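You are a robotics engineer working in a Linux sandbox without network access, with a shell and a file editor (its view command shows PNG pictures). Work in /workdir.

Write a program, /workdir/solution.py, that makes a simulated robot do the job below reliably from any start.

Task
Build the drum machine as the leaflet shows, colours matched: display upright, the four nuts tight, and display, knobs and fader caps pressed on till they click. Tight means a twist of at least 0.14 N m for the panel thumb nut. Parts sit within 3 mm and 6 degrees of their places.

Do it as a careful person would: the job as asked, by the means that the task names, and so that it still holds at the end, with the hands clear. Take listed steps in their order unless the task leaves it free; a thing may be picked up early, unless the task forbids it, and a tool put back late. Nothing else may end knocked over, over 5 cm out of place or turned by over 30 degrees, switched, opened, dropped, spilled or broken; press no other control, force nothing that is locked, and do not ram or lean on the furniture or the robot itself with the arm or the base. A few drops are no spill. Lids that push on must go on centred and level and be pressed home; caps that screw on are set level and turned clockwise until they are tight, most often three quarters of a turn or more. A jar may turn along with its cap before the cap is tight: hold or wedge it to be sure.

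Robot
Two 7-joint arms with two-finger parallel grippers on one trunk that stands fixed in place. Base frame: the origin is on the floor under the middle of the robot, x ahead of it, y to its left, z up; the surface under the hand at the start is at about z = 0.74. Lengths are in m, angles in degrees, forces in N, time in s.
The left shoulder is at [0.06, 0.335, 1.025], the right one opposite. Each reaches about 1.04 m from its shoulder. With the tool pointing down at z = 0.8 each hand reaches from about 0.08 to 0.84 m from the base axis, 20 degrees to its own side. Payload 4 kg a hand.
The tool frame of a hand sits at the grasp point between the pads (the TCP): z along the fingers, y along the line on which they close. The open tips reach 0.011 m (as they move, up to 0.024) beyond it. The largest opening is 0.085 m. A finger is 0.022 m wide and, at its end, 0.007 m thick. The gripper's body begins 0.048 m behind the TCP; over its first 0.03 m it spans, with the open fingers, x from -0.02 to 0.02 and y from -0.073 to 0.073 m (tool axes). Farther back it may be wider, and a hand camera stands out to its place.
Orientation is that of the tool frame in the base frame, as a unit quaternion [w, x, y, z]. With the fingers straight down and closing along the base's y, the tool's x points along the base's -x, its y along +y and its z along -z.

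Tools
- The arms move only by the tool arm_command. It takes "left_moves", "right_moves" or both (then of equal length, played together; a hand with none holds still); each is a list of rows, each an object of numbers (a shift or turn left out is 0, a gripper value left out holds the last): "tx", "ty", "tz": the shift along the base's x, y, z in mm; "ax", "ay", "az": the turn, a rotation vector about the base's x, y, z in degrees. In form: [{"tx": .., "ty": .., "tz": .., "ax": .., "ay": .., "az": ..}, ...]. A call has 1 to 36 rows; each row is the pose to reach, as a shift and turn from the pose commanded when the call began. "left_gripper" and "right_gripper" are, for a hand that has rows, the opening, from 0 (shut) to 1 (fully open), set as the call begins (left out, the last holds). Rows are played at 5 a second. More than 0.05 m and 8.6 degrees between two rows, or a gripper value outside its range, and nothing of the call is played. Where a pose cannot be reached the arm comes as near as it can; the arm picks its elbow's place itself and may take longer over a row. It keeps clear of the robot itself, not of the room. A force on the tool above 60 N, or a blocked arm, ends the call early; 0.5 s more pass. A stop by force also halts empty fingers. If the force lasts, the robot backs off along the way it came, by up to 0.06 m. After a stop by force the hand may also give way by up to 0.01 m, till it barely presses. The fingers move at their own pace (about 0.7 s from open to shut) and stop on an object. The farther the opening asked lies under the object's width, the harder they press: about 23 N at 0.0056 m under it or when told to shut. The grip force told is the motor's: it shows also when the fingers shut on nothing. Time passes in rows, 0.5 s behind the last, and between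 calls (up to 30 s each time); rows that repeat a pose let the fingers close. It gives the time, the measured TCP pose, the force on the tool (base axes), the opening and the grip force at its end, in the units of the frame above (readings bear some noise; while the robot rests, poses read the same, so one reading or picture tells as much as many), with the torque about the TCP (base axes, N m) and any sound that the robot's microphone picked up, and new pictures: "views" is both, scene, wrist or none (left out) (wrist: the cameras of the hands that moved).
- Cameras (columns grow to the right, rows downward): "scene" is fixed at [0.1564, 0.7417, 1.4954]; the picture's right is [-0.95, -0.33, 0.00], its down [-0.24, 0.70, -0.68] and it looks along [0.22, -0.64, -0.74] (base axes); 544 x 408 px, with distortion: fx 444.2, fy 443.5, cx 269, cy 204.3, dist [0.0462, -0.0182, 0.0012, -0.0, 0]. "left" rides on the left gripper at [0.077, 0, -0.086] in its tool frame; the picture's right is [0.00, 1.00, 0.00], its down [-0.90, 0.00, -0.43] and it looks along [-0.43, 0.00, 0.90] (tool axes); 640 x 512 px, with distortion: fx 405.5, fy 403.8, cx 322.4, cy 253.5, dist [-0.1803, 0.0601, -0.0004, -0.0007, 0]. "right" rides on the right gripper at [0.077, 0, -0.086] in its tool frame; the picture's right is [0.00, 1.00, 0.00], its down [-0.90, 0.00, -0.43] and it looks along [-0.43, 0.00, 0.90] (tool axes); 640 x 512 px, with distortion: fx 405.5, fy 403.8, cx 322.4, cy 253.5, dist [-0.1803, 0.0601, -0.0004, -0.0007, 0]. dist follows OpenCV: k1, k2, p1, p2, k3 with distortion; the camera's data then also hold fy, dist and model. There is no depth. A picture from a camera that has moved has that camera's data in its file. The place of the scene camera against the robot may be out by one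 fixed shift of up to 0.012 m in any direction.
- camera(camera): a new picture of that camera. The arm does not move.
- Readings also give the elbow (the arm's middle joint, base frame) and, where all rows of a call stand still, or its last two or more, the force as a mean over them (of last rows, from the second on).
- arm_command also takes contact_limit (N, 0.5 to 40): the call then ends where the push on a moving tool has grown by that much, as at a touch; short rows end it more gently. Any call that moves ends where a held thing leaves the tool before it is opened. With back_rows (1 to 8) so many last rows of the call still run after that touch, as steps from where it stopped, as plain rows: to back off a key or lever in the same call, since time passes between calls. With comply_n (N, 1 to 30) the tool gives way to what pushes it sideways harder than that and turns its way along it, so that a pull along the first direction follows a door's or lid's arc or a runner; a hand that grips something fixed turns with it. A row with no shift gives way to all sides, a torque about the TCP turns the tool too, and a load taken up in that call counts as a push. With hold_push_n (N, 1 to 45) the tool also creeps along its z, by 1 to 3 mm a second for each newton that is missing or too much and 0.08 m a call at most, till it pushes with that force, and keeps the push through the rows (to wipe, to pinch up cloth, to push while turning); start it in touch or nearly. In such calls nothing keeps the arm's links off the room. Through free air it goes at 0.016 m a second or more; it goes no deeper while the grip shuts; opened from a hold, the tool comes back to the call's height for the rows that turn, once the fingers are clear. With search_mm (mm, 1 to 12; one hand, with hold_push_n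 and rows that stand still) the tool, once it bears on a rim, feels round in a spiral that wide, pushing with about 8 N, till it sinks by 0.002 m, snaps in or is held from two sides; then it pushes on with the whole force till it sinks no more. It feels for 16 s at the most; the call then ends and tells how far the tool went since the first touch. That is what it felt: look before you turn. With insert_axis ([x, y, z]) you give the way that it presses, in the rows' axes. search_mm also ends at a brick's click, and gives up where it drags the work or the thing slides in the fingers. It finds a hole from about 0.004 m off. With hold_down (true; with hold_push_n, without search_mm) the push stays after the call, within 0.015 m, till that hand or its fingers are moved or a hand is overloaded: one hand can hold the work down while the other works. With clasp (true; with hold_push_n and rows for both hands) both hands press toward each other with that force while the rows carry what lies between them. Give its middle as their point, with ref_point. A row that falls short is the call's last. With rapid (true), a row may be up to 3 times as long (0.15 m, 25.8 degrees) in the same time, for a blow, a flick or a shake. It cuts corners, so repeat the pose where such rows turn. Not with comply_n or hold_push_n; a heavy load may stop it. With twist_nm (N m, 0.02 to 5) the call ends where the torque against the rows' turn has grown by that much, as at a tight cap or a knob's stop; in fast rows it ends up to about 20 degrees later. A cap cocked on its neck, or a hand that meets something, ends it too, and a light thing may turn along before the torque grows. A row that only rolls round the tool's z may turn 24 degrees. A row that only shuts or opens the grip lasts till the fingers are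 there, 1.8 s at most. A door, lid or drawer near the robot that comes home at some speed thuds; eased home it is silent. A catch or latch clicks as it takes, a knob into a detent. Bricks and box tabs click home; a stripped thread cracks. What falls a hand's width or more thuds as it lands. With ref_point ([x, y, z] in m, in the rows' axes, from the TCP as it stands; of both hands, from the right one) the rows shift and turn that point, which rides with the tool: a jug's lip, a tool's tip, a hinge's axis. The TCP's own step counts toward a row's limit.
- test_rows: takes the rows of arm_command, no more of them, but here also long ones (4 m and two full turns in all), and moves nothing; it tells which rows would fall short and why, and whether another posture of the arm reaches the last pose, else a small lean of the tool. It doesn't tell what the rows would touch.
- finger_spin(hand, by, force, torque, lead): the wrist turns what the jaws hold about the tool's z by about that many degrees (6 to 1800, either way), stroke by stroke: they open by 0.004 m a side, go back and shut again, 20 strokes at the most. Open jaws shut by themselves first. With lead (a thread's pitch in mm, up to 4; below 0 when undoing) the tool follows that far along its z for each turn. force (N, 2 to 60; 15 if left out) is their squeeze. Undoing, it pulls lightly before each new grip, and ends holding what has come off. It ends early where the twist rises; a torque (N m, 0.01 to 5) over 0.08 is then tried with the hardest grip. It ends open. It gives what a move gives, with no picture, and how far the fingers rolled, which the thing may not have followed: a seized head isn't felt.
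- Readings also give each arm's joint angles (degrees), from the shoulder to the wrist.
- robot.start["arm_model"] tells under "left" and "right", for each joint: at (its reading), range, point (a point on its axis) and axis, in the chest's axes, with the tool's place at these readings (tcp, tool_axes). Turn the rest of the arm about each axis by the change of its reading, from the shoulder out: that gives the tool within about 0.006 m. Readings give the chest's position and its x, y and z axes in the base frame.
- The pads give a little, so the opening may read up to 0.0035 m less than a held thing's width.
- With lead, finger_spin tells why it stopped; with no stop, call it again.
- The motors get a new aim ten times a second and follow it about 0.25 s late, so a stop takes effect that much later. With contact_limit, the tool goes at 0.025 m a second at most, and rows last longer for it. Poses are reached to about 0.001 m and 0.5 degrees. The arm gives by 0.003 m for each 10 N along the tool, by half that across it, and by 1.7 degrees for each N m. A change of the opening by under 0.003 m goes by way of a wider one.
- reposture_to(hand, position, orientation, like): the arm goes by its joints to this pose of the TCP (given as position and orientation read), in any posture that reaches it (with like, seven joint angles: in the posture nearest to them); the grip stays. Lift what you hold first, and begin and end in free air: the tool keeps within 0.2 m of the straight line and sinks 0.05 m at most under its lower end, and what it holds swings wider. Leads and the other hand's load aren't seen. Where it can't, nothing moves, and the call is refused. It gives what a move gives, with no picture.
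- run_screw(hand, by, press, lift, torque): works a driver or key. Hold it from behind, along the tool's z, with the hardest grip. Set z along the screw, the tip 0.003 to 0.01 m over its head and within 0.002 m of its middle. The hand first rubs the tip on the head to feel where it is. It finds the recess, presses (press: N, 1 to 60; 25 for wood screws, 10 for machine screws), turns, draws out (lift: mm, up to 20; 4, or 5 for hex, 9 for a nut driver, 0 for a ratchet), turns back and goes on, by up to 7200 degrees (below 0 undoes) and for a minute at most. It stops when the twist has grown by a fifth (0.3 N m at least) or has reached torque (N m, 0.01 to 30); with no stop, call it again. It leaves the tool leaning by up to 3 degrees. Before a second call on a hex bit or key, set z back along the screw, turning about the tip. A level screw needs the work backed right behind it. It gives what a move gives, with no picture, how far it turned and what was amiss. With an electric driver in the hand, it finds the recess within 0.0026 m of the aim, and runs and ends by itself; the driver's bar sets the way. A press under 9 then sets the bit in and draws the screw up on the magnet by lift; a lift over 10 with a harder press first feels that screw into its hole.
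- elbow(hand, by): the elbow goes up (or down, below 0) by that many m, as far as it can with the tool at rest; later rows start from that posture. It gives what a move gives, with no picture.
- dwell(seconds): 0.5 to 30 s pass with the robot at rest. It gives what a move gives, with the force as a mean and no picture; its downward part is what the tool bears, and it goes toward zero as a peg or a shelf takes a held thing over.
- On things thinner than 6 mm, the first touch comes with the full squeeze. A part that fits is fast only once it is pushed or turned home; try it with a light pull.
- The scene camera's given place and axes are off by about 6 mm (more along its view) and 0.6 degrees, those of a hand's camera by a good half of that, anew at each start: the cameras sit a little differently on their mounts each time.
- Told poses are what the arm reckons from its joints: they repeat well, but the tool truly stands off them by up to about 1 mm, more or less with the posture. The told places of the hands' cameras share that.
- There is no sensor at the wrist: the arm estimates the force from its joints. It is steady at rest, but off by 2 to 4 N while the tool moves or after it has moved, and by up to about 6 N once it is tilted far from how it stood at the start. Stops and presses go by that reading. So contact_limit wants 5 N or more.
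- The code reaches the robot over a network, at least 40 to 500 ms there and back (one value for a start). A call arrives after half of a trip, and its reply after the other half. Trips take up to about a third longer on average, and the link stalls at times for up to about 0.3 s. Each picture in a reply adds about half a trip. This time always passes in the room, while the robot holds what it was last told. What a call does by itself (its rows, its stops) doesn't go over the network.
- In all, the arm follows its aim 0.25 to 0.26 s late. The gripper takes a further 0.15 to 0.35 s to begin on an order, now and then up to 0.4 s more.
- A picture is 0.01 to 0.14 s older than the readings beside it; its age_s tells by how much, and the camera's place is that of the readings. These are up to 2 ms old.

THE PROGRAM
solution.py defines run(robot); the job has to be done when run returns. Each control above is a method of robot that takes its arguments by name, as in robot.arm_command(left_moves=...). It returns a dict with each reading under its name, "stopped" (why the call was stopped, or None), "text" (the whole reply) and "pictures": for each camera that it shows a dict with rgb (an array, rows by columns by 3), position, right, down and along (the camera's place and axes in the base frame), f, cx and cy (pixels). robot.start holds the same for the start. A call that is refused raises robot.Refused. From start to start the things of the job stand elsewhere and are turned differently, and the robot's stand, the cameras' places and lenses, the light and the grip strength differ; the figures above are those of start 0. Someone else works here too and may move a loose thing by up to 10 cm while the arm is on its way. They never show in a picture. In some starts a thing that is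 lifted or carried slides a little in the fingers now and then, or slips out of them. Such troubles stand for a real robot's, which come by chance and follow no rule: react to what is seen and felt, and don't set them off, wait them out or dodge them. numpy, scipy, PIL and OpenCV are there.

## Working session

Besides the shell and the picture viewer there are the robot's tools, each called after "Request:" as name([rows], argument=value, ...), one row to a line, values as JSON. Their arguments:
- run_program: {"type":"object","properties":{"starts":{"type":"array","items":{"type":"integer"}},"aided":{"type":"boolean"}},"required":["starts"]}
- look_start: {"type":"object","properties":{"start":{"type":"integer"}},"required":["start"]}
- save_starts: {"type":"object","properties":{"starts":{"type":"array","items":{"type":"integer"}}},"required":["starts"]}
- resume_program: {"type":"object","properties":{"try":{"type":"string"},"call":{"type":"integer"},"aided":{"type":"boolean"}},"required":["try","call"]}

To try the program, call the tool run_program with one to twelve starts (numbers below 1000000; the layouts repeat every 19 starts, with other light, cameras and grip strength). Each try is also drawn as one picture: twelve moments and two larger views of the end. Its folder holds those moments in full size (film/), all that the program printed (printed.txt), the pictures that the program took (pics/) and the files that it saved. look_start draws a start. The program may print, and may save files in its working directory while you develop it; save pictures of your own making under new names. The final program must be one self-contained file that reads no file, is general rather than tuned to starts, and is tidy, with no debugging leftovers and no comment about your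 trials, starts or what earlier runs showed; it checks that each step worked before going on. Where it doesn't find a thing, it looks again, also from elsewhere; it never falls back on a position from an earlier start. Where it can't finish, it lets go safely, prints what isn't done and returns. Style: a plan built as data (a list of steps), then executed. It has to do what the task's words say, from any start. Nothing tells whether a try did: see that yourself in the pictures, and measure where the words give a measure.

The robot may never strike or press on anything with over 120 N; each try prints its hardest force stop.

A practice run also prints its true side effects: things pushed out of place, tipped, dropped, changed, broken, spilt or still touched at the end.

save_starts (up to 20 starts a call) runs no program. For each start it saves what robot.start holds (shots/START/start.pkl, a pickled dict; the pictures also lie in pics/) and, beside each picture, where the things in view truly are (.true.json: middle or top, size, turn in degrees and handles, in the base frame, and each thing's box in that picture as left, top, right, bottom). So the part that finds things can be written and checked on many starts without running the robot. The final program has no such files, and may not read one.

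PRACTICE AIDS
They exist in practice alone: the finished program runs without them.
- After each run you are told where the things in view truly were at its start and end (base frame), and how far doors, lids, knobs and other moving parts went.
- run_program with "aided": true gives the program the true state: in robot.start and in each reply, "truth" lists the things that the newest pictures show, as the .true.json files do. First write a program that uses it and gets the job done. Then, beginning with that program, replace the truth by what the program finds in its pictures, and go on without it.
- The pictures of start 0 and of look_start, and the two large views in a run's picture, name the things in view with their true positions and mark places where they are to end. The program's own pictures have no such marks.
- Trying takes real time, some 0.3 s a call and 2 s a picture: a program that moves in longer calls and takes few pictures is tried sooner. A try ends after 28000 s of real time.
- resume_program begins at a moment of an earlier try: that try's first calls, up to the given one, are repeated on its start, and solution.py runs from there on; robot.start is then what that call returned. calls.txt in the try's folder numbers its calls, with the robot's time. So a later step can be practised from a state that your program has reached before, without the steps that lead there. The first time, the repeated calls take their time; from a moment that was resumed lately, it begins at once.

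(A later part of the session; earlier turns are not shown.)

```bash
cd /workdir && cat src/80_builder.py src/90_plan.py
```

```text
# ---------------------------------------------------------------- the work of the hands

@dataclass(eq=False)
class Seat:
    """Where a part of this kind and colour belongs: at x, y, z (mm) on the case, the board or the panel."""
    kind: Kind
    colour: int
    base: Kind
    at: tuple
    part: Thing = None

    def pose(self, bench):
        return bench.large[self.base].pose @ shift(*np.array(self.at) * MM)


class Builder:
    JAMMED = 0.0017

    def __init__(self, robot):
        self.rig = Rig(robot)
        self.bench = self.rig.bench
        self.carried, self.shunned = None, []

    def survey(self):
        self.rig.survey()

    def tune_camera(self, hand):
        self.rig.tune_camera(hand)

    def take_stock(self):
        self.rig.take_stock()

    def doubt(self, thing):
        """Gives up what is known of how this loose thing lies, so that it is looked at again."""
        if thing.kind not in SMALL_KINDS:
            self.rig.measure(thing, self.rig.arms_for(thing.place))
        elif not thing.fitted:
            thing.kind, thing.pose = None, shift(*thing.place)

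    def sight_deck(self, view, held=()):
        """Brings the assembly's pose up to date with a picture from above it."""
        deck = self.bench.deck
        pose, score = track([view], deck.kind.shape, deck.pose, WIDE_FIT[2:], LEVEL, [*held, *self.bench.near(deck)])
        if score < 0.38 or gap(pose, deck.pose)[0] > 0.005:
            self.empty_hands()
            self.doubt(deck)
            raise Setback(f"the {deck.kind.name} is not where it was")
        self.bench.relocate(deck, pose)

    def sight_loose(self, view, thing):
        """Brings a loose thing's pose up to date with a close picture."""
        kind, cover = thing.kind, self.bench.near(thing)
        if kind in SMALL_KINDS:
            pose, score = track([view], kind.shape, thing.pose, (6, 4, 3, 2, 1.5), FLAT, cover, shift(*thing.place))
            if kind.turns is None and tilt(pose) < 7:
                pose = frame(thing.pose[:3, :3], pose[:3, 3])
            found = score > 0.3 and alike(kind, pose, thing.pose, 0.004, 12)
        else:
            pose, score = track([view], kind.shape, thing.pose, WIDE_FIT, FREE, cover)
            found = score > 0.38 and gap(pose, thing.pose)[0] < 0.012
        if not found:
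            self.doubt(thing)
            raise Setback(f"the {kind.name} is not where it was")
        thing.pose = pose

    def sight(self, move):
        """Takes the open hand before the thing and looks just where it is; gives the tool's pose for the grip."""
        thing = move.thing
        view = self.rig.look_from(move.arm, thing.pose @ move.grip.pose @ shift(z=-STANDOFF), move.take.opening)
        if thing in self.bench.assembly:
            self.sight_deck(view)
        else:
            self.sight_loose(view, thing)
        return thing.pose @ move.grip.pose

    def grasp(self, move):
        arm, tool = move.arm, self.sight(move)
        arm.feel(tool @ shift(z=0.005 - STANDOFF), tool)
        if gap(arm.pose, tool)[0] < self.JAMMED and not arm.go(width=0) and move.grip.holds_at(arm.width):
            return
        self.shunned.append(tool)
        self.let_go(arm, max(arm.width + TIGHT_SPARE, move.take.opening))
        self.doubt(move.thing)
        raise Setback("the grip did not take")

    def pick_up(self, move):
        self.grasp(move)
        self.carried = move
        move.arm.move(shift(z=0.015) @ move.arm.aim, stride=0.008)

    def let_go(self, arm, opening, back=STANDOFF):
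        """Opens the jaws, draws the hand back, and gives its picture."""
        arm.go(width=opening)
        self.carried = None
        away = arm.aim @ shift(z=-back)
        arm.go(blend(arm.aim, away, 0.15), blend(arm.aim, away, 0.4), away, away, away, look=True)
        return arm.view()

    def lay_down(self, move, pose, opening):
        tool = pose @ move.grip.pose
        self.rig.travel(move.arm, shift(z=HOVER) @ tool)
        move.arm.feel(tool, stride=0.004)
        self.let_go(move.arm, opening)
        move.thing.pose = pose
        self.doubt(move.thing)

    def shift_aside(self, move):
        self.pick_up(move)
        self.lay_down(move, move.goal, move.give.opening)

    def empty_hands(self):
        """Puts a carried thing back where it came from; looks for it if it is no longer in the hand."""
        move = self.carried
        if move:
            arm, thing = move.arm, move.thing
            arm.go(width=0)
            if arm.width > 0.004:
                return self.lay_down(move, thing.pose, max(arm.width + TIGHT_SPARE, move.take.opening))
            self.carried = None
            if thing.kind in SMALL_KINDS:
                self.bench.parts.remove(thing)
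                self.rig.search_near(arm.pose[:3, 3])
            else:
                thing.pose = level(arm.pose @ inverse(move.grip.pose))
                thing.pose[2, 3] = self.bench.rests[thing.kind].pose[2, 3]
                self.doubt(thing)

    def clear_away(self, parts, reserved=()):
        """Looks closely at the first of these parts that isn't known, or else moves the first that can be moved."""
        for part in parts:
            if part.kind is None:
                return self.rig.study(part, self.rig.arms_for(part.place))
        for part in parts:
            move = next(Planner(self.rig, part, self.shunned, reserved).detours(part.pose), None)
            if move:
                return self.shift_aside(move)
        raise Setback("there is no room for the fingers")

    def loose_parts(self, point, is_meant):
        """The loose parts that meet a condition, the nearest to this point first."""
        parts = [part for part in self.bench.parts if not part.fitted and not self.rig.is_decoy(part) and is_meant(part)]
        return sorted(parts, key=lambda part: np.linalg.norm(part.place - point))

    def draw_case_near(self):
        """Pulls the case towards the robot, if that is needed for the hands to reach all over it."""
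        case = self.bench.large[CASE]
        spots = np.array([*POSTS.values(), *SHAFTS.values(), HEADER])
        spots = at_height(np.r_[spots, -spots], PANEL_IN_CASE + 28)

        def farthest(pose):
            return max(min(arm.stretch(downward(spot + Z * HOVER)) for arm in self.rig.arms) for spot in carry(pose, spots))

        if farthest(case.pose) < 0.714:
            return
        goals = [case.pose @ shift(y=-way) for way in np.arange(0.010, 0.0451, 0.005)]
        goal = Thing(CASE, next((pose for pose in goals if farthest(pose) < 0.704), goals[-1]))
        for _ in range(16):
            parts = self.loose_parts(case.place, lambda part: goal.spans(part.place, 0.03))
            if parts:
                self.clear_away(parts, [Thing(CASE, goal.pose @ shift(y=-0.01))])
        move = Planner(self.rig, case, self.shunned).direct(case.pose, goal.pose)
        if move is None:
            raise Setback("the case cannot be gripped")
        self.grasp(move)
        move.arm.go(goal.pose @ move.grip.pose, stride=0.003)
        self.let_go(move.arm, 0.015)
        case.pose = goal.pose
        self.rig.measure(case, [move.arm])
        if farthest(case.pose) > 0.72:
            raise Setback("the case is still too far away")

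    def tell_front(self):
        """Turns the case's axes round if its lettered wall is not the one that faces the robot."""
        case = self.bench.large[CASE]
        if not self.rig.lettering(case.pose):
            case.pose = case.pose @ frame(turn(Z, 180))

    def in_hand(self, view, move):
        """The tool's pose in the frame of what it holds, as the picture shows it."""
        kind, meant = move.thing.kind, view.tool @ inverse(move.grip.pose)
        small = kind in SMALL_KINDS
        starts = [shift(z=-drop) @ meant for drop in (0, 0.003)]
        fits = [track([view], kind.shape, start, (6, 4, 3, 2, 1.5) if small else WIDE_FIT, BETWEEN_JAWS if small else FREE,
                      pivot=frame(view.tool[:3, :3], start[:3, 3])) for start in starts]
        pose, score = max(fits, key=lambda fit: fit[1])
        distance, angle = gap(pose, meant)
        if score < 0.3 or distance > (0.005 if small else 0.012) or angle > 7:
            raise Setback(f"the {kind.name} has slipped in the fingers")
        if small:
            way, across = pose[:3, 3] - meant[:3, 3], view.tool[:3, 1]
            pose = shift(*(way if distance > 0.0017 else across * (way @ across))) @ meant
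        return inverse(pose) @ view.tool

    def aim_at(self, seat, move):
        """Hovers over the seat, and looks at it and at the held thing; gives the tool's pose with the thing seated."""
        arm = move.arm
        spin = inverse(seat.pose(self.bench)) @ move.goal
        view = self.rig.look_from(arm, shift(z=HOVER) @ move.goal @ move.grip.pose)
        grip = self.in_hand(view, move)
        if seat.kind in SMALL_KINDS:
            self.sight_deck(view, [Thing(seat.kind, view.tool @ inverse(grip))])
            move.goal = seat.pose(self.bench) @ spin
        else:
            grip = self.in_hand(arm.look(shift(z=HOVER - 0.002) @ move.goal @ grip, stride=0.005), move)
        return move.goal @ grip

    def lower(self, seat, move):
        """Lowers the held thing onto its seat, feeling for it if need be; tells whether it went down."""
        arm, kind = move.arm, seat.kind
        resting = shift(z=kind.rest) @ self.aim_at(seat, move)
        arm.feel(shift(z=HOVER - kind.rest - 0.003) @ resting, shift(z=-0.001) @ resting, stride=0.0035)
        if self.JAMMED < arm.pose[2, 3] - resting[2, 3] and kind is not PANEL:
            arm.push(10, search_mm=3)
        return arm.pose[2, 3] - resting[2, 3] < 2.5 * self.JAMMED

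    def insert(self, seat, move):
        """Puts the held thing on its seat, presses it if it is one that clicks, and lets go; gives the picture after that."""
        arm, thing, snaps = move.arm, move.thing, move.arm.snaps
        if not any(self.lower(seat, move) or arm.snaps > snaps for _ in range(2)):
            raise Setback(f"the {thing.kind.name} does not go into its place")
        for options in ({}, {"search_mm": 2}):
            if thing.kind.push and arm.snaps == snaps:
                arm.push(thing.kind.push, **options)
        thing.pose, thing.home = move.goal, thing.kind.push > 0 and arm.snaps > snaps
        return self.let_go(arm, move.grip.width + (TIGHT_SPARE if thing.kind in SMALL_KINDS else SPARE))

    def is_on(self, seat, pose):
        """Whether a thing in this pose is on its seat, or on the way down to it."""
        half = seat.kind.rest / 2
        off = inverse(seat.pose(self.bench)) @ pose
        return alike(seat.kind, off, shift(z=half), 0.0028 + half, 5) and np.linalg.norm(off[:2, 3]) < 0.0022

    def check(self, seat, move, view):
        """Looks whether the thing that was let go is on its seat, and notes that."""
        thing = move.thing
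        if thing.kind not in SMALL_KINDS:
            self.rig.measure(thing, [move.arm])
        elif not thing.home:
            pose, score = track([view], thing.kind.shape, thing.pose, (5, 3, 2, 1.5), LEVEL, self.bench.near(thing))
            if score < 0.35 or not self.is_on(seat, pose):
                self.doubt(thing)
                thing = self.rig.study(thing, [move.arm])
        if thing is None or thing.kind is not seat.kind or not self.is_on(seat, thing.pose):
            raise Setback(f"the {seat.kind.name} is not in its place")
        thing.fitted, seat.part = True, thing

    def fit(self, seat):
        """Fetches the part for this seat and puts it there."""
        for _ in range(10):
            if seat.kind in SMALL_KINDS:
                thing = self.rig.find(seat.kind, seat.colour, seat.pose(self.bench)[:3, 3])
            else:
                thing = self.bench.large[seat.kind]
                self.rig.measure(self.bench.large[CASE], self.rig.arms_for(thing.place, self.bench.deck.place))
            if self.is_on(seat, thing.pose):
                thing.fitted, seat.part = True, thing
                return
            move = Planner(self.rig, thing, self.shunned).next_move(seat.pose(self.bench))
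            if move is None:
                self.clear_away(self.loose_parts(thing.place, lambda part: part is not thing and thing.spans(part.place, 0.06)))
            elif move.seating:
                self.pick_up(move)
                return self.check(seat, move, self.insert(seat, move))
            else:
                self.shift_aside(move)
        raise Setback(f"the {seat.kind.name} cannot be brought to its place")

    def move_at(self, thing):
        """A hand and a grip for working on a thing that is in its place."""
        move = Planner(self.rig, thing, self.shunned).direct(thing.pose, thing.pose)
        if move is None:
            raise Setback(f"the {thing.kind.name} is out of reach")
        return move

    def press(self, thing, force):
        """Presses on the thing from above with the shut fingers; gives the arm that did it."""
        tips = level(thing.pose) @ shift(*np.array(thing.kind.thumb) * MM + Z * tip_reach(0))
        arm = self.rig.arms_for(tips[:3, 3])[0]
        poses = [tips @ frame(turn(Z, spin) @ DOWN) for spin in (90, 270)]
        tool = max(poses, key=lambda pose: arm.posture(pose) is not None)
        self.rig.look_from(arm, shift(z=0.025) @ tool, 0)
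        arm.feel(shift(z=thing.kind.rest * (thing.kind in SMALL_KINDS)) @ tool, stride=0.003)
        arm.push(force)
        arm.move(shift(z=STANDOFF) @ arm.aim)
        return arm

    def bed_down(self, seat):
        """Sees to it that board or panel lies all the way down on its posts."""
        thing, place = seat.part, seat.pose(self.bench)
        for force in (8, 15, 22, None):
            corners = carry(inverse(place) @ thing.pose, at_height(oblong(*thing.kind.size[:2] / MM), 0))
            if corners[:, 2].max() < 0.002:
                thing.pose = level(thing.pose)
                return
            if force:
                arm = self.press(thing, force)
                thing.fitted = False
                self.rig.measure(thing, [arm])
                thing.fitted = True
        raise Setback(f"the {thing.kind.name} does not go down")

    def click_home(self, seat):
        """Presses a part that has not clicked yet till it does."""
        thing = seat.part
        for force in (22, 30):
            if not thing.home:
                self.sight(self.move_at(thing))
                snaps = sum(arm.snaps for arm in self.rig.arms)
                self.press(thing, force)
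                thing.home = sum(arm.snaps for arm in self.rig.arms) > snaps
        if not thing.home:
            raise Setback(f"the {thing.kind.name} does not click")

    def tighten(self, seat):
        """Screws a nut down till the twist rises."""
        nut = seat.part
        nut.pose = shift(z=NUT.rest) @ seat.pose(self.bench)
        move = self.move_at(nut)
        self.grasp(move)
        arm, lowest = move.arm, (seat.pose(self.bench) @ move.grip.pose)[2, 3] - 0.0025
        for _ in range(8):
            if not nut.home and arm.pose[2, 3] > lowest:
                nut.home = arm.spin(900, 25, 0.2)
        self.let_go(arm, NUT.size[0] + SPARE)
        nut.pose = seat.pose(self.bench)
        if not nut.home:
            raise Setback("the nut does not get tight")

    def withdraw(self):
        """Sets down what is still held, and takes both hands clear."""
        for action in [self.empty_hands] + [partial(self.rig.park, arm) for arm in self.rig.arms]:
            try:
                action()
            except Setback as setback:
                print(f"While withdrawing: {setback}")


# ---------------------------------------------------------------- the plan

TRIES = 6


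class Step:
    def __init__(self, title, action, *details):
        self.title, self.action, self.details = title, action, details


def mounting(title, seat, fastening=None):
    steps = [Step(f"put {title} in place", Builder.fit, seat)]
    return steps + ([Step(f"secure {title}", fastening, seat)] if fastening else [])


def make_plan():
    """The steps of the leaflet, after those that get to know the bench."""
    plan = [Step("survey the bench", Builder.survey)]
    plan += [Step(f"calibrate the {hand} camera", Builder.tune_camera, hand) for hand in reversed(HANDS)]
    plan += [Step("spot the small parts", Builder.take_stock),
             Step("bring the case within reach", Builder.draw_case_near),
             Step("find the front of the case", Builder.tell_front)]
    plan += mounting("the board", Seat(BOARD, GREEN, CASE, (0, 0, BOARD_IN_CASE)), Builder.bed_down)
    for (row, y), (colour, x) in itertools.product(PAD_ROWS.items(), PAD_COLUMNS.items()):
        plan += mounting(f"the {row} {COLOUR_NAMES[colour]} pad", Seat(PAD, colour, BOARD, (x, y, 0)))
    plan += mounting("the display", Seat(DISPLAY, BLACK, BOARD, (*HEADER, 0)), Builder.click_home)
    plan += mounting("the panel", Seat(PANEL, CREAM, CASE, (0, 0, PANEL_IN_CASE)), Builder.bed_down)
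    for name, at in POSTS.items():
        plan += mounting(f"the {name} nut", Seat(NUT, YELLOW, PANEL, (*at, 0)), Builder.tighten)
    for colour, at in SHAFTS.items():
        plan += mounting(f"the {COLOUR_NAMES[colour]} knob", Seat(KNOB, colour, PANEL, (*at, 0)), Builder.click_home)
    for name, at in LEVERS.items():
        plan += mounting(f"the {name} fader cap", Seat(CAP, BLACK, PANEL, (*at, 0)), Builder.click_home)
    return plan


def perform(builder, step):
    """Tries a step till it has worked; tells whether it has."""
    for _ in range(TRIES):
        try:
            builder.empty_hands()
            step.action(builder, *step.details)
            return True
        except Setback as setback:
            print(f"{step.title}: {setback}")
    return False


def run(robot):
    builder, plan = Builder(robot), make_plan()
    left = list(itertools.dropwhile(partial(perform, builder), plan))
    builder.withdraw()
    print("Not done: " + "; ".join(step.title for step in left) if left else "The drum machine is built.")
```

```bash
cd /workdir && cat src/24_colour.py src/30_camera.py src/40_bench.py
```

```text
# ---------------------------------------------------------------- colours
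# A tint is (log red/green, log blue/green); light is log green. A colour cast only shifts them.

UNSEEN, OTHER, BLUE_MAT, WOOD, CREAM, BLACK, RED, ORANGE, YELLOW, GREEN, BLUE = LABELS = range(11)
COLOUR_NAMES = {RED: "red", ORANGE: "orange", YELLOW: "yellow", GREEN: "green", BLUE: "blue"}
BACKDROPS = {BLUE_MAT: (-0.14, 0.10, 0.0), WOOD: (0.11, -0.28, 0.19), CREAM: (0.04, -0.13, 0.33)}
HUES = {RED: (-32, 25), ORANGE: (-68, -32), YELLOW: (-104, -68), GREEN: (-172, -112), BLUE: (95, 160)}


def tint_and_light(rgb):
    logs = np.log(cv2.GaussianBlur(rgb.astype(np.float32), (0, 0), 0.7) + 8)
    return logs[..., [0, 2]] - logs[..., 1:2], logs[..., 1]


def find_cast(views):
    """The shift of tints under which these pictures of one camera show mat, table and panel."""
    tints = np.concatenate([tint_and_light(v.rgb)[0][v.clear & (v.rgb[..., 1] > 70) & (v.rgb.max(2) < 250)] for v in views])
    bins = np.linspace(-0.41, 0.41, 42)
    counts = [np.histogram2d(*(tints[::7] - known[:2]).T, (bins, bins))[0] for known in BACKDROPS.values()]
    votes = sum(np.sqrt(cv2.GaussianBlur(count, (0, 0), 1.2)) for count in counts)
    casts = np.stack(np.meshgrid(*[bins[1:] - 0.01] * 2, indexing="ij"), -1).reshape(-1, 2)
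    return casts[np.argmax(votes.ravel() * np.exp(-0.5 * (casts ** 2).sum(1) / 0.35 ** 2))]


def balance(rgb, clear, cast):
    """Tint and light of each pixel, with the cast taken out and the lit mat at light 0."""
    tint, light = tint_and_light(rgb)
    tint -= cast
    lit = clear & (light > 4.2)
    tints, lights = tint[lit][::7], light[lit][::7]
    levels = np.concatenate([lights[np.linalg.norm(tints - known[:2], axis=1) < 0.06] - known[2] for known in BACKDROPS.values()])
    return tint, light - (np.percentile(levels, 60) if len(levels) > 300 else 4.95)


def label_colours(tint, light):
    labels = np.full(light.shape, OTHER, np.uint8)
    strength = np.linalg.norm(tint, axis=-1)
    hue = np.degrees(np.arctan2(tint[..., 1], tint[..., 0]))
    distances = np.stack([np.linalg.norm(tint - known[:2], axis=-1) for known in BACKDROPS.values()])
    for k, (label, known) in enumerate(BACKDROPS.items()):
        labels[(distances.argmin(0) == k) & (distances[k] < 0.13) & (light > known[2] - (0.5 if label == CREAM else 1.2))] = label
    labels[(light < -1.25) | ((light < -0.3) & (np.linalg.norm(tint - [0, -0.02], axis=-1) < 0.085))] = BLACK
    for label, (low, high) in HUES.items():
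        labels[(hue > low) & (hue <= high) & (strength > {BLUE: 0.34, GREEN: 0.22}.get(label, 0.52))] = label
    return labels


# ---------------------------------------------------------------- pictures and model fitting

class View:
    """One picture of a hand camera, with the camera's place and the fingers that stand in it."""

    def __init__(self, picture, arm):
        self.arm, self.rgb = arm, picture["rgb"]
        self.lens = np.array([[picture["f"], 0, picture["cx"]], [0, picture["fy"], picture["cy"]], [0, 0, 1]])
        self.dist = np.array(picture["dist"], float)
        self.told = camera_frame(picture)
        self.fingers = finger_shape(arm.width)
        self.tone = cv2.GaussianBlur(16 * np.sqrt(self.rgb.astype(np.float32) + 4), (0, 0), 0.6)

    @property
    def tool(self):
        return self.told @ inverse(self.arm.mount)

    @property
    def pose(self):
        return self.told @ self.arm.mount_error

    @property
    def eye(self):
        return self.pose[:3, 3]

    @cached_property
    def clear(self):
        """The pixels that the gripper leaves free."""
        mask = np.ones(self.rgb.shape[:2], np.uint8)
        for solid in self.fingers.solids:
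            ends = carry(inverse(self.pose) @ self.tool, solid.corners)
            points = (ends[:, None, None] + (ends[None] - ends[:, None])[:, :, None] * np.linspace(0, 1, 9)[:, None]).reshape(-1, 3)
            points = points[np.linalg.norm(points[:, :2], axis=1) < 1.5 * points[:, 2]]
            cv2.fillConvexPoly(mask, cv2.convexHull(self.pixels(points).round().astype(np.int32)), 0)
        return cv2.erode(mask, np.ones((9, 9), np.uint8)) > 0

    @cached_property
    def balanced(self):
        return balance(self.rgb, self.clear, self.arm.cast)

    @cached_property
    def labels(self):
        return label_colours(*self.balanced) * self.clear

    def refresh(self):
        """Drops what was worked out before the camera was calibrated."""
        for name in ("clear", "balanced", "labels"):
            vars(self).pop(name, None)

    def pixels(self, points):
        """Pixels of points that are given in the camera's frame."""
        x, y = np.moveaxis(points[..., :2] / np.maximum(points[..., 2:], 1e-3), -1, 0)
        k1, k2, p1, p2, k3 = self.dist
        r = x * x + y * y
        gain = 1 + r * (k1 + r * (k2 + r * k3))
        bent = np.stack([x * gain + 2 * p1 * x * y + p2 * (r + 2 * x * x), y * gain + p1 * (r + 2 * y * y) + 2 * p2 * x * y], -1)
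        return bent * self.lens.diagonal()[:2] + self.lens[:2, 2]

    def project(self, points):
        return self.pixels(carry(inverse(self.pose), points))

    def rays(self, pixels):
        flat = cv2.undistortPointsIter(np.asarray(pixels, float).reshape(-1, 1, 2), self.lens, self.dist, None, None,
                                       (cv2.TERM_CRITERIA_COUNT, 20, 0))[:, 0]
        return unit(np.c_[flat, np.ones(len(flat))]) @ self.pose[:3, :3].T

    def on_level(self, pixels, z):
        rays = self.rays(pixels)
        return self.eye + rays * (z - self.eye[2]) / np.minimum(rays[:, 2:], -1e-3)

    def in_frame(self, pixels, margin=4):
        size = np.array(self.rgb.shape[1::-1])
        return ((pixels > margin) & (pixels < size - 1 - margin)).all(-1)

    def shows(self, points):
        """Which points lie in the picture and not behind a finger."""
        to_tool = inverse(self.tool)
        return self.in_frame(self.project(points)) & ~self.fingers.hidden(carry(to_tool, points), carry(to_tool, self.eye))

    def labels_at(self, points):
        seen = carry(inverse(self.pose), points)
        pixels = self.pixels(seen)
        inside = self.in_frame(pixels, 1) & (seen[..., 2] > 0.02)
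        column, row = np.moveaxis(np.where(inside[..., None], pixels, 0).round().astype(int), -1, 0)
        return self.labels[row, column] * inside

    def sample(self, image, pixels):
        pixels = pixels.astype(np.float32)
        return cv2.remap(image, pixels[..., 0], pixels[..., 1], cv2.INTER_CUBIC, borderMode=cv2.BORDER_REPLICATE)

    def edges(self, shape, pose, reach, cover=()):
        """Where the picture has edges within `reach` pixels of those of the posed shape."""
        index, outline = shape.visible(carry(inverse(pose), self.eye))
        points = carry(pose, shape.points[index])
        keep = self.in_frame(self.project(points)) if shape is self.fingers else self.shows(points)
        for thing in cover:
            keep &= ~thing.covers(points, self.eye)
        index, outline, points = index[keep], outline[keep], points[keep]
        if not len(index):
            return Edges(self, np.zeros((0, 3)), np.zeros((0, 2)), np.zeros((0, 2)), np.zeros(0), outline)
        pixels = self.project(points)
        along = unit(self.project(points + 1e-4 * shape.along[index] @ pose[:3, :3].T) - pixels)
        across = along[:, ::-1] * [-1, 1]
        steps = np.arange(-reach - 1, reach + 1.01, 0.5)
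        line = pixels[:, None] + steps[:, None] * across[:, None]
        profile = sum(self.sample(self.tone, line + k * along[:, None]) for k in (-1, 0, 1)) / 3
        slope = np.linalg.norm(profile[:, 2:] - profile[:, :-2], axis=2)
        before, here, after, steps = slope[:, :-2], slope[:, 1:-1], slope[:, 2:], steps[2:-2]
        merit = np.where((here >= before) & (here > after), np.minimum(here, 25) * np.exp(-(steps / reach) ** 2), 0)
        best = np.arange(len(index)), merit.argmax(1)
        weight = np.clip((here[best] - 4) / 12, 0, 1) * (merit[best] > 0)
        fine = 0.25 * (before - after)[best] / np.minimum((before - 2 * here + after)[best], -1e-6)
        offset = np.where(weight > 0, steps[best[1]] + fine, 0)
        return Edges(self, shape.points[index], pixels + offset[:, None] * across, across, weight, outline)


@dataclass
class Edges:
    view: View
    points: np.ndarray
    found: np.ndarray
    across: np.ndarray
    weight: np.ndarray
    outline: np.ndarray

    def misses(self, pose, camera=None):
        seen = carry(inverse(self.view.pose if camera is None else camera) @ pose, self.points)
        return ((self.view.pixels(seen) - self.found) * self.across).sum(1)


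def camera_frame(picture):
    u, _, vt = np.linalg.svd(np.c_[picture["right"], picture["down"], picture["along"]])
    return frame(u @ vt, picture["position"])


def robust_step(misses, weight, scale, stiffness, drift=0.0):
    """One Gauss-Newton step that discounts outliers; `stiffness` pulls `drift` back to zero."""
    count = len(stiffness)
    start = misses(np.zeros(count))
    slopes = np.stack([(misses(probe) - start) / 1e-5 for probe in 1e-5 * np.eye(count)], 1)
    step = np.zeros(count)
    for _ in range(4):
        weighted = slopes.T * (weight / (1 + ((start + slopes @ step) / scale) ** 2))
        step = -np.linalg.solve(weighted @ slopes + np.diag(stiffness), weighted @ start + stiffness * drift)
    return step


FREE = np.array([1e4, 1e4, 1e4, 200, 200, 200])
FLAT = np.array([1e4, 1e4, 1e12, 1e10, 1e10, 200])
LEVEL = np.array([1e4, 1e4, 1e4, 1e10, 1e10, 200])
BETWEEN_JAWS = np.array([1e4, 1e4, 1e4, 1e10, 200, 1e10])


def track(views, shape, pose, reaches=(4, 3, 2, 1.5), stiffness=FREE, cover=(), pivot=None):
    """Fits the shape's edges to the pictures; gives the pose and the share of its edges that were found there.

    The stiffness holds along the axes of `pivot`, or else along the shape's own. `cover` are things that may hide it.
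    """
    lever = np.eye(4) if pivot is None else inverse(pose) @ pivot

    def moved(step):
        return nudge(pose @ lever, step) @ inverse(lever)

    for reach in reaches:
        found = [view.edges(shape, pose, reach, cover) for view in views]
        weight = np.concatenate([e.weight for e in found])
        if weight.sum() < 8:
            return pose, 0.0
        pose = moved(robust_step(lambda step: np.concatenate([e.misses(moved(step)) for e in found]), weight, reach / 3, stiffness))
    misses = np.concatenate([e.misses(pose) for e in found])
    return pose, float(np.mean(weight * np.exp(-0.5 * (misses / 0.7) ** 2)))


def calibrate(arm, views, shape, poses):
    """Finds how the hand's camera truly sits on its mount, from its own fingers and one thing seen from several sides.

    `poses` are the fits of that thing in the single pictures. Gives its pose in all of them together.
    """
    stiffness = np.r_[[5e3] * 3, [2e3] * 3, FREE, [2e8] * 3, [5e5] * 3]
    pose, slack = poses[0], np.zeros(6)
    things = [view.edges(shape, own, 1.5) for view, own in zip(views, poses)]
    for count, reach in enumerate((16, 12, 8, 5, 3, 2, 1.5, 1.5)):
        if count > 3:
            things = [view.edges(shape, pose, reach) for view in views]
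        fingers = [view.edges(view.fingers, nudge(view.tool, slack), reach) for view in views]

        def misses(step):
            error, moved = nudge(arm.mount_error, step[:6]), nudge(pose, step[6:12])
            return np.concatenate([e.misses(moved, e.view.told @ error) for e in things] +
                                  [e.misses(nudge(e.view.tool, slack + step[12:]), e.view.told @ error) for e in fingers])

        weight = np.concatenate([e.weight for e in things] + [e.weight * e.outline for e in fingers])
        drift = np.r_[twist_of(arm.mount_error), np.zeros(6), slack]
        step = robust_step(misses, weight, reach / 3, stiffness, drift)
        arm.mount_error, pose, slack = nudge(arm.mount_error, step[:6]), nudge(pose, step[6:12]), slack + step[12:]
    return pose


# ---------------------------------------------------------------- what is known of the bench

AREA = np.array([[0.10, -0.75], [1.00, 0.85]])
WIDE_FIT = (14, 10, 7, 5, 3, 2, 1.5)


def lattice(low, high, step):
    """Points (rows along x, columns along y) that cover a rectangle, at height 0."""
    xs, ys = (np.arange(a, b, step) for a, b in zip(low, high))
    return np.stack(np.broadcast_arrays(xs[:, None], ys[None], 0.0), -1)


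def disc(diameter):
    return cv2.getStructuringElement(cv2.MORPH_ELLIPSE, (int(diameter) | 1,) * 2)


def cleaned(mask, close=1, trim=1):
    mask = cv2.morphologyEx(mask.astype(np.uint8), cv2.MORPH_CLOSE, disc(close))
    return cv2.morphologyEx(mask, cv2.MORPH_OPEN, disc(trim)) > 0


def patches(mask):
    """The connected patches of a mask, the largest first."""
    count, names, stats, _ = cv2.connectedComponentsWithStats(mask.astype(np.uint8), connectivity=4)
    return [names == k for k in 1 + np.argsort(-stats[1:, cv2.CC_STAT_AREA])]


def tally(points, readings):
    """For each point, in how many pictures it has each label."""
    votes = np.zeros(points.shape[:-1] + (len(LABELS),), np.float32)
    for labels in readings:
        votes += labels[..., None] == LABELS
    votes[..., UNSEEN] = 0.1
    return votes


def rectangle(points, z):
    """The pose (x along the long side, pointing to the robot's right) and the sides of the rectangle round the points."""
    corners = cv2.boxPoints(cv2.minAreaRect((points[:, :2] / MM).astype(np.float32))) * MM
    long, short = sorted((corners[1] - corners[0], corners[2] - corners[1]), key=lambda side: -side @ side)
    yaw = np.degrees(np.arctan2(long[1], long[0])) % 180 - 180
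    return frame(turn(Z, yaw), (*corners.mean(0), z)), np.linalg.norm([long, short], axis=1)


class Bench:
    STEP = 0.003

    def __init__(self):
        self.table = 0.74
        self.mat, self.ends, self.clutter = None, None, None
        self.large, self.rests, self.parts = {}, {}, []

    def overview(self, views):
        points = lattice(*AREA, self.STEP) + Z * (self.table + 0.008)
        return points, tally(points, (view.labels_at(points) for view in views))

    def find_table(self, views):
        """Finds the mat, the table's edges, and where other large things stand on the table."""
        points, votes = self.overview(views)
        labels = votes.argmax(-1)
        found = patches(cleaned(labels == BLUE_MAT, 1, 2))
        if not found:
            raise Setback("the mat is not in sight")
        pose, _ = rectangle(points[found[0]], self.table + MAT_HEIGHT)
        self.mat = Thing(MAT, track(views, MAT.shape, pose, WIDE_FIT[1:], FLAT)[0])
        inside = carry(inverse(self.mat.pose), points)[..., :2]
        half = MAT.size[:2] / 2
        self.ends = np.zeros((2, 2))
        for axis, (side, sign) in itertools.product((0, 1), enumerate((-1, 1))):
            beyond = sign * inside[..., axis] - half[axis]
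            band = (np.abs(inside[..., 1 - axis]) < half[1 - axis]) & (beyond > 0.006) & (labels != UNSEEN)
            strip = (beyond[band] / self.STEP).astype(int)
            bare = np.flatnonzero(np.bincount(strip, labels[band] == BLACK, 1) > 0.6 * np.bincount(strip, None, 1))
            self.ends[side, axis] = sign * (half[axis] + (bare[0] * self.STEP if len(bare) else 1.0))
        other = (votes[..., WOOD] < 0.5 * votes.sum(-1)) & self.on_table(points, 0.01) & ~self.mat.spans(points, 0.012)
        self.clutter = cleaned(cleaned(other, 1, 3), 7, 17)

    def on_table(self, points, margin=0.0):
        inside = carry(inverse(self.mat.pose), points)[..., :2]
        return ((inside > self.ends[0] + margin) & (inside < self.ends[1] - margin)).all(-1)

    def is_cluttered(self, points):
        cells = np.clip(((points[..., :2] - AREA[0]) / self.STEP).round().astype(int), 0, np.array(self.clutter.shape) - 1)
        return self.clutter[cells[..., 0], cells[..., 1]]

    def find_large(self, kind, views):
        """Finds case, board or panel by colour and size, and by its edges how it lies."""
        points, votes = self.overview(views)
        mask = (votes[..., kind.colours].sum(-1) > 0.4 * votes.sum(-1)) & self.on_table(points, 0.005) & self.mat.spans(points, 0.1)
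        thing = self.large.get(kind)
        if kind is CASE:
            z, yaws, stiffness = self.mat.pose[2, 3], (0,), FLAT
        else:
            z, yaws, stiffness = thing.pose[2, 3] if thing else self.mat.pose[2, 3] + 0.015, (0, 180), FREE
        starts = [thing.pose] if thing else []
        for patch in patches(cleaned(mask, 13 if kind is PANEL else 5, 13))[:3]:
            pose, sides = rectangle(points[patch], z)
            if np.abs(sides - kind.size[:2]).max() < 0.06:
                starts += [pose @ frame(turn(Z, yaw), (x, y, 0)) for x, y, yaw in itertools.product((0, -0.007, 0.007), (0, -0.007, 0.007), yaws)]
        best, score = None, 0.33
        for pose in starts:
            view = max(views, key=lambda view: view.shows(carry(pose, kind.shape.points[::20])).sum())
            if score < 0.6:
                fit = track([view], kind.shape, pose, WIDE_FIT[1:], stiffness, self.near(thing) if thing else ())
                best, score = fit if fit[1] > score else (best, score)
        if best is None:
            raise Setback(f"the {kind.name} is not in sight")
        if thing is None:
            self.large[kind] = Thing(kind, best)
            self.rests.update({kind: Thing(RAILS[kind], level(best))} if kind in RAILS else {})
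        elif kind is CASE and gap(best, thing.pose)[1] > 90:
            self.relocate(thing, best @ frame(turn(Z, 180)))
        else:
            self.relocate(thing, level(best) if thing.fitted else best)

    def known(self, without=None):
        return [thing for thing in [*self.large.values(), *self.parts] if thing.kind and thing is not without]

    def near(self, thing):
        """The known things that may stand before this one in a picture."""
        return [other for other in self.known(thing) if other.spans(thing.place, 0.04) or (thing.kind and thing.spans(other.place, 0.04))]

    @property
    def assembly(self):
        """The case and what has been fitted to it."""
        return [thing for thing in self.known() if thing.fitted or thing.kind is CASE]

    @property
    def deck(self):
        """The uppermost of case, board and panel in the assembly."""
        return max((thing for thing in self.assembly if thing.kind not in SMALL_KINDS), key=lambda thing: thing.pose[2, 3])

    @property
    def ceiling(self):
        """The height of the tallest thing on the mat."""
        return max([self.table + 0.053] + [carry(thing.pose, thing.kind.shape.corners)[:, 2].max() for thing in self.assembly])

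    def relocate(self, thing, pose):
        """Gives the thing a new pose; what is joined to it goes along."""
        change = pose @ inverse(thing.pose)
        for other in self.assembly if thing in self.assembly else [thing]:
            other.pose = change @ other.pose

    def floor(self, points, margin=0.0):
        """The height of the flat thing that a small part would lie on at these points."""
        heights = np.where(self.mat.spans(points, margin), self.mat.pose[2, 3], self.table)
        for thing in self.large.values():
            heights = np.where(thing.spans(points, margin), np.maximum(heights, thing.pose[2, 3]), heights)
        return heights

    def evidence(self, view, points, without=None):
        """The labels at these points, with all plain ground as BLUE_MAT and all that is accounted for as UNSEEN."""
        flat = points.reshape(-1, 3)
        labels = view.labels_at(flat)

        def sunk(points, z):
            return points + (points - view.eye) * ((z - points[:, 2]) / (points[:, 2] - view.eye[2]))[:, None]

        labels[labels == WOOD] = BLUE_MAT
        labels[(labels <= BLACK) & ~self.on_table(sunk(flat, self.table), 0.002)] = UNSEEN
        for thing in self.known(without):
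            index = np.flatnonzero((labels != BLUE_MAT) & (labels != UNSEEN) & thing.spans(flat, 0.05))
            here, shape = flat[index], thing.kind.shape
            ground = sunk(here, self.floor(here) + 0.0003)
            if thing.kind in RAILS:
                plain = np.isin(labels[index], thing.kind.colours + (OTHER,))
                labels[index[plain & thing.covers(sunk(here, self.table), view.eye)]] = BLUE_MAT
                covered = thing.covers(sunk(here, thing.pose[2, 3] - 0.0004), view.eye, shape.solids[1:] + shape.marks)
                covered &= thing.pose[2, 3] > ground[:, 2] - 0.004
                covered |= thing.covers(ground, view.eye, shape.solids[1:])
            else:
                covered = thing.covers(ground, view.eye)
            if thing.kind is CASE:
                covered &= np.isin(labels[index], CASE.colours + (CREAM,)) | thing.spans(here, -0.005)
            labels[index[covered]] = UNSEEN
        return labels.reshape(points.shape[:-1])

    def spot_parts(self, views, low, high, step):
        """Notes each patch of colour in this rectangle that nothing known accounts for."""
        points = lattice(low, high, step)
        points[..., 2] = self.floor(points) + 0.009
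        votes = tally(points, (self.evidence(view, points) for view in views))
        seen = votes[..., OTHER:].sum(-1)
        raised = (votes[..., BLUE_MAT] < 0.5 * seen) & self.on_table(points, -0.008) & ~self.is_cluttered(points)
        raised &= self.mat.spans(points, 0.16)
        colours = np.where(votes[..., RED:].sum(-1) >= 0.3 * seen, RED + votes[..., RED:].argmax(-1), BLACK)

        def judged(part):
            cell = tuple(((part.place[:2] - low) / step).round().astype(int))
            return all(5 <= k < size - 5 for k, size in zip(cell, seen.shape)) and seen[cell] > 0

        self.parts = [part for part in self.parts if part.kind or not judged(part)]
        for colour in range(BLACK, BLUE + 1):
            for patch in patches(cleaned(raised & (colours == colour), 0.002 / step, 0.007 / step)):
                breadth = np.sqrt(patch.sum()) * step
                share = votes[patch][:, colour].sum() / seen[patch].sum()
                part = Thing(None, shift(*points[patch].mean(0)), colour, breadth)
                long, short = rectangle(points[patch], 0)[1]
                if 0.009 < breadth < 0.07 and long < 3 * short and share > 0.2 and judged(part):
                    self.parts.append(part)
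```

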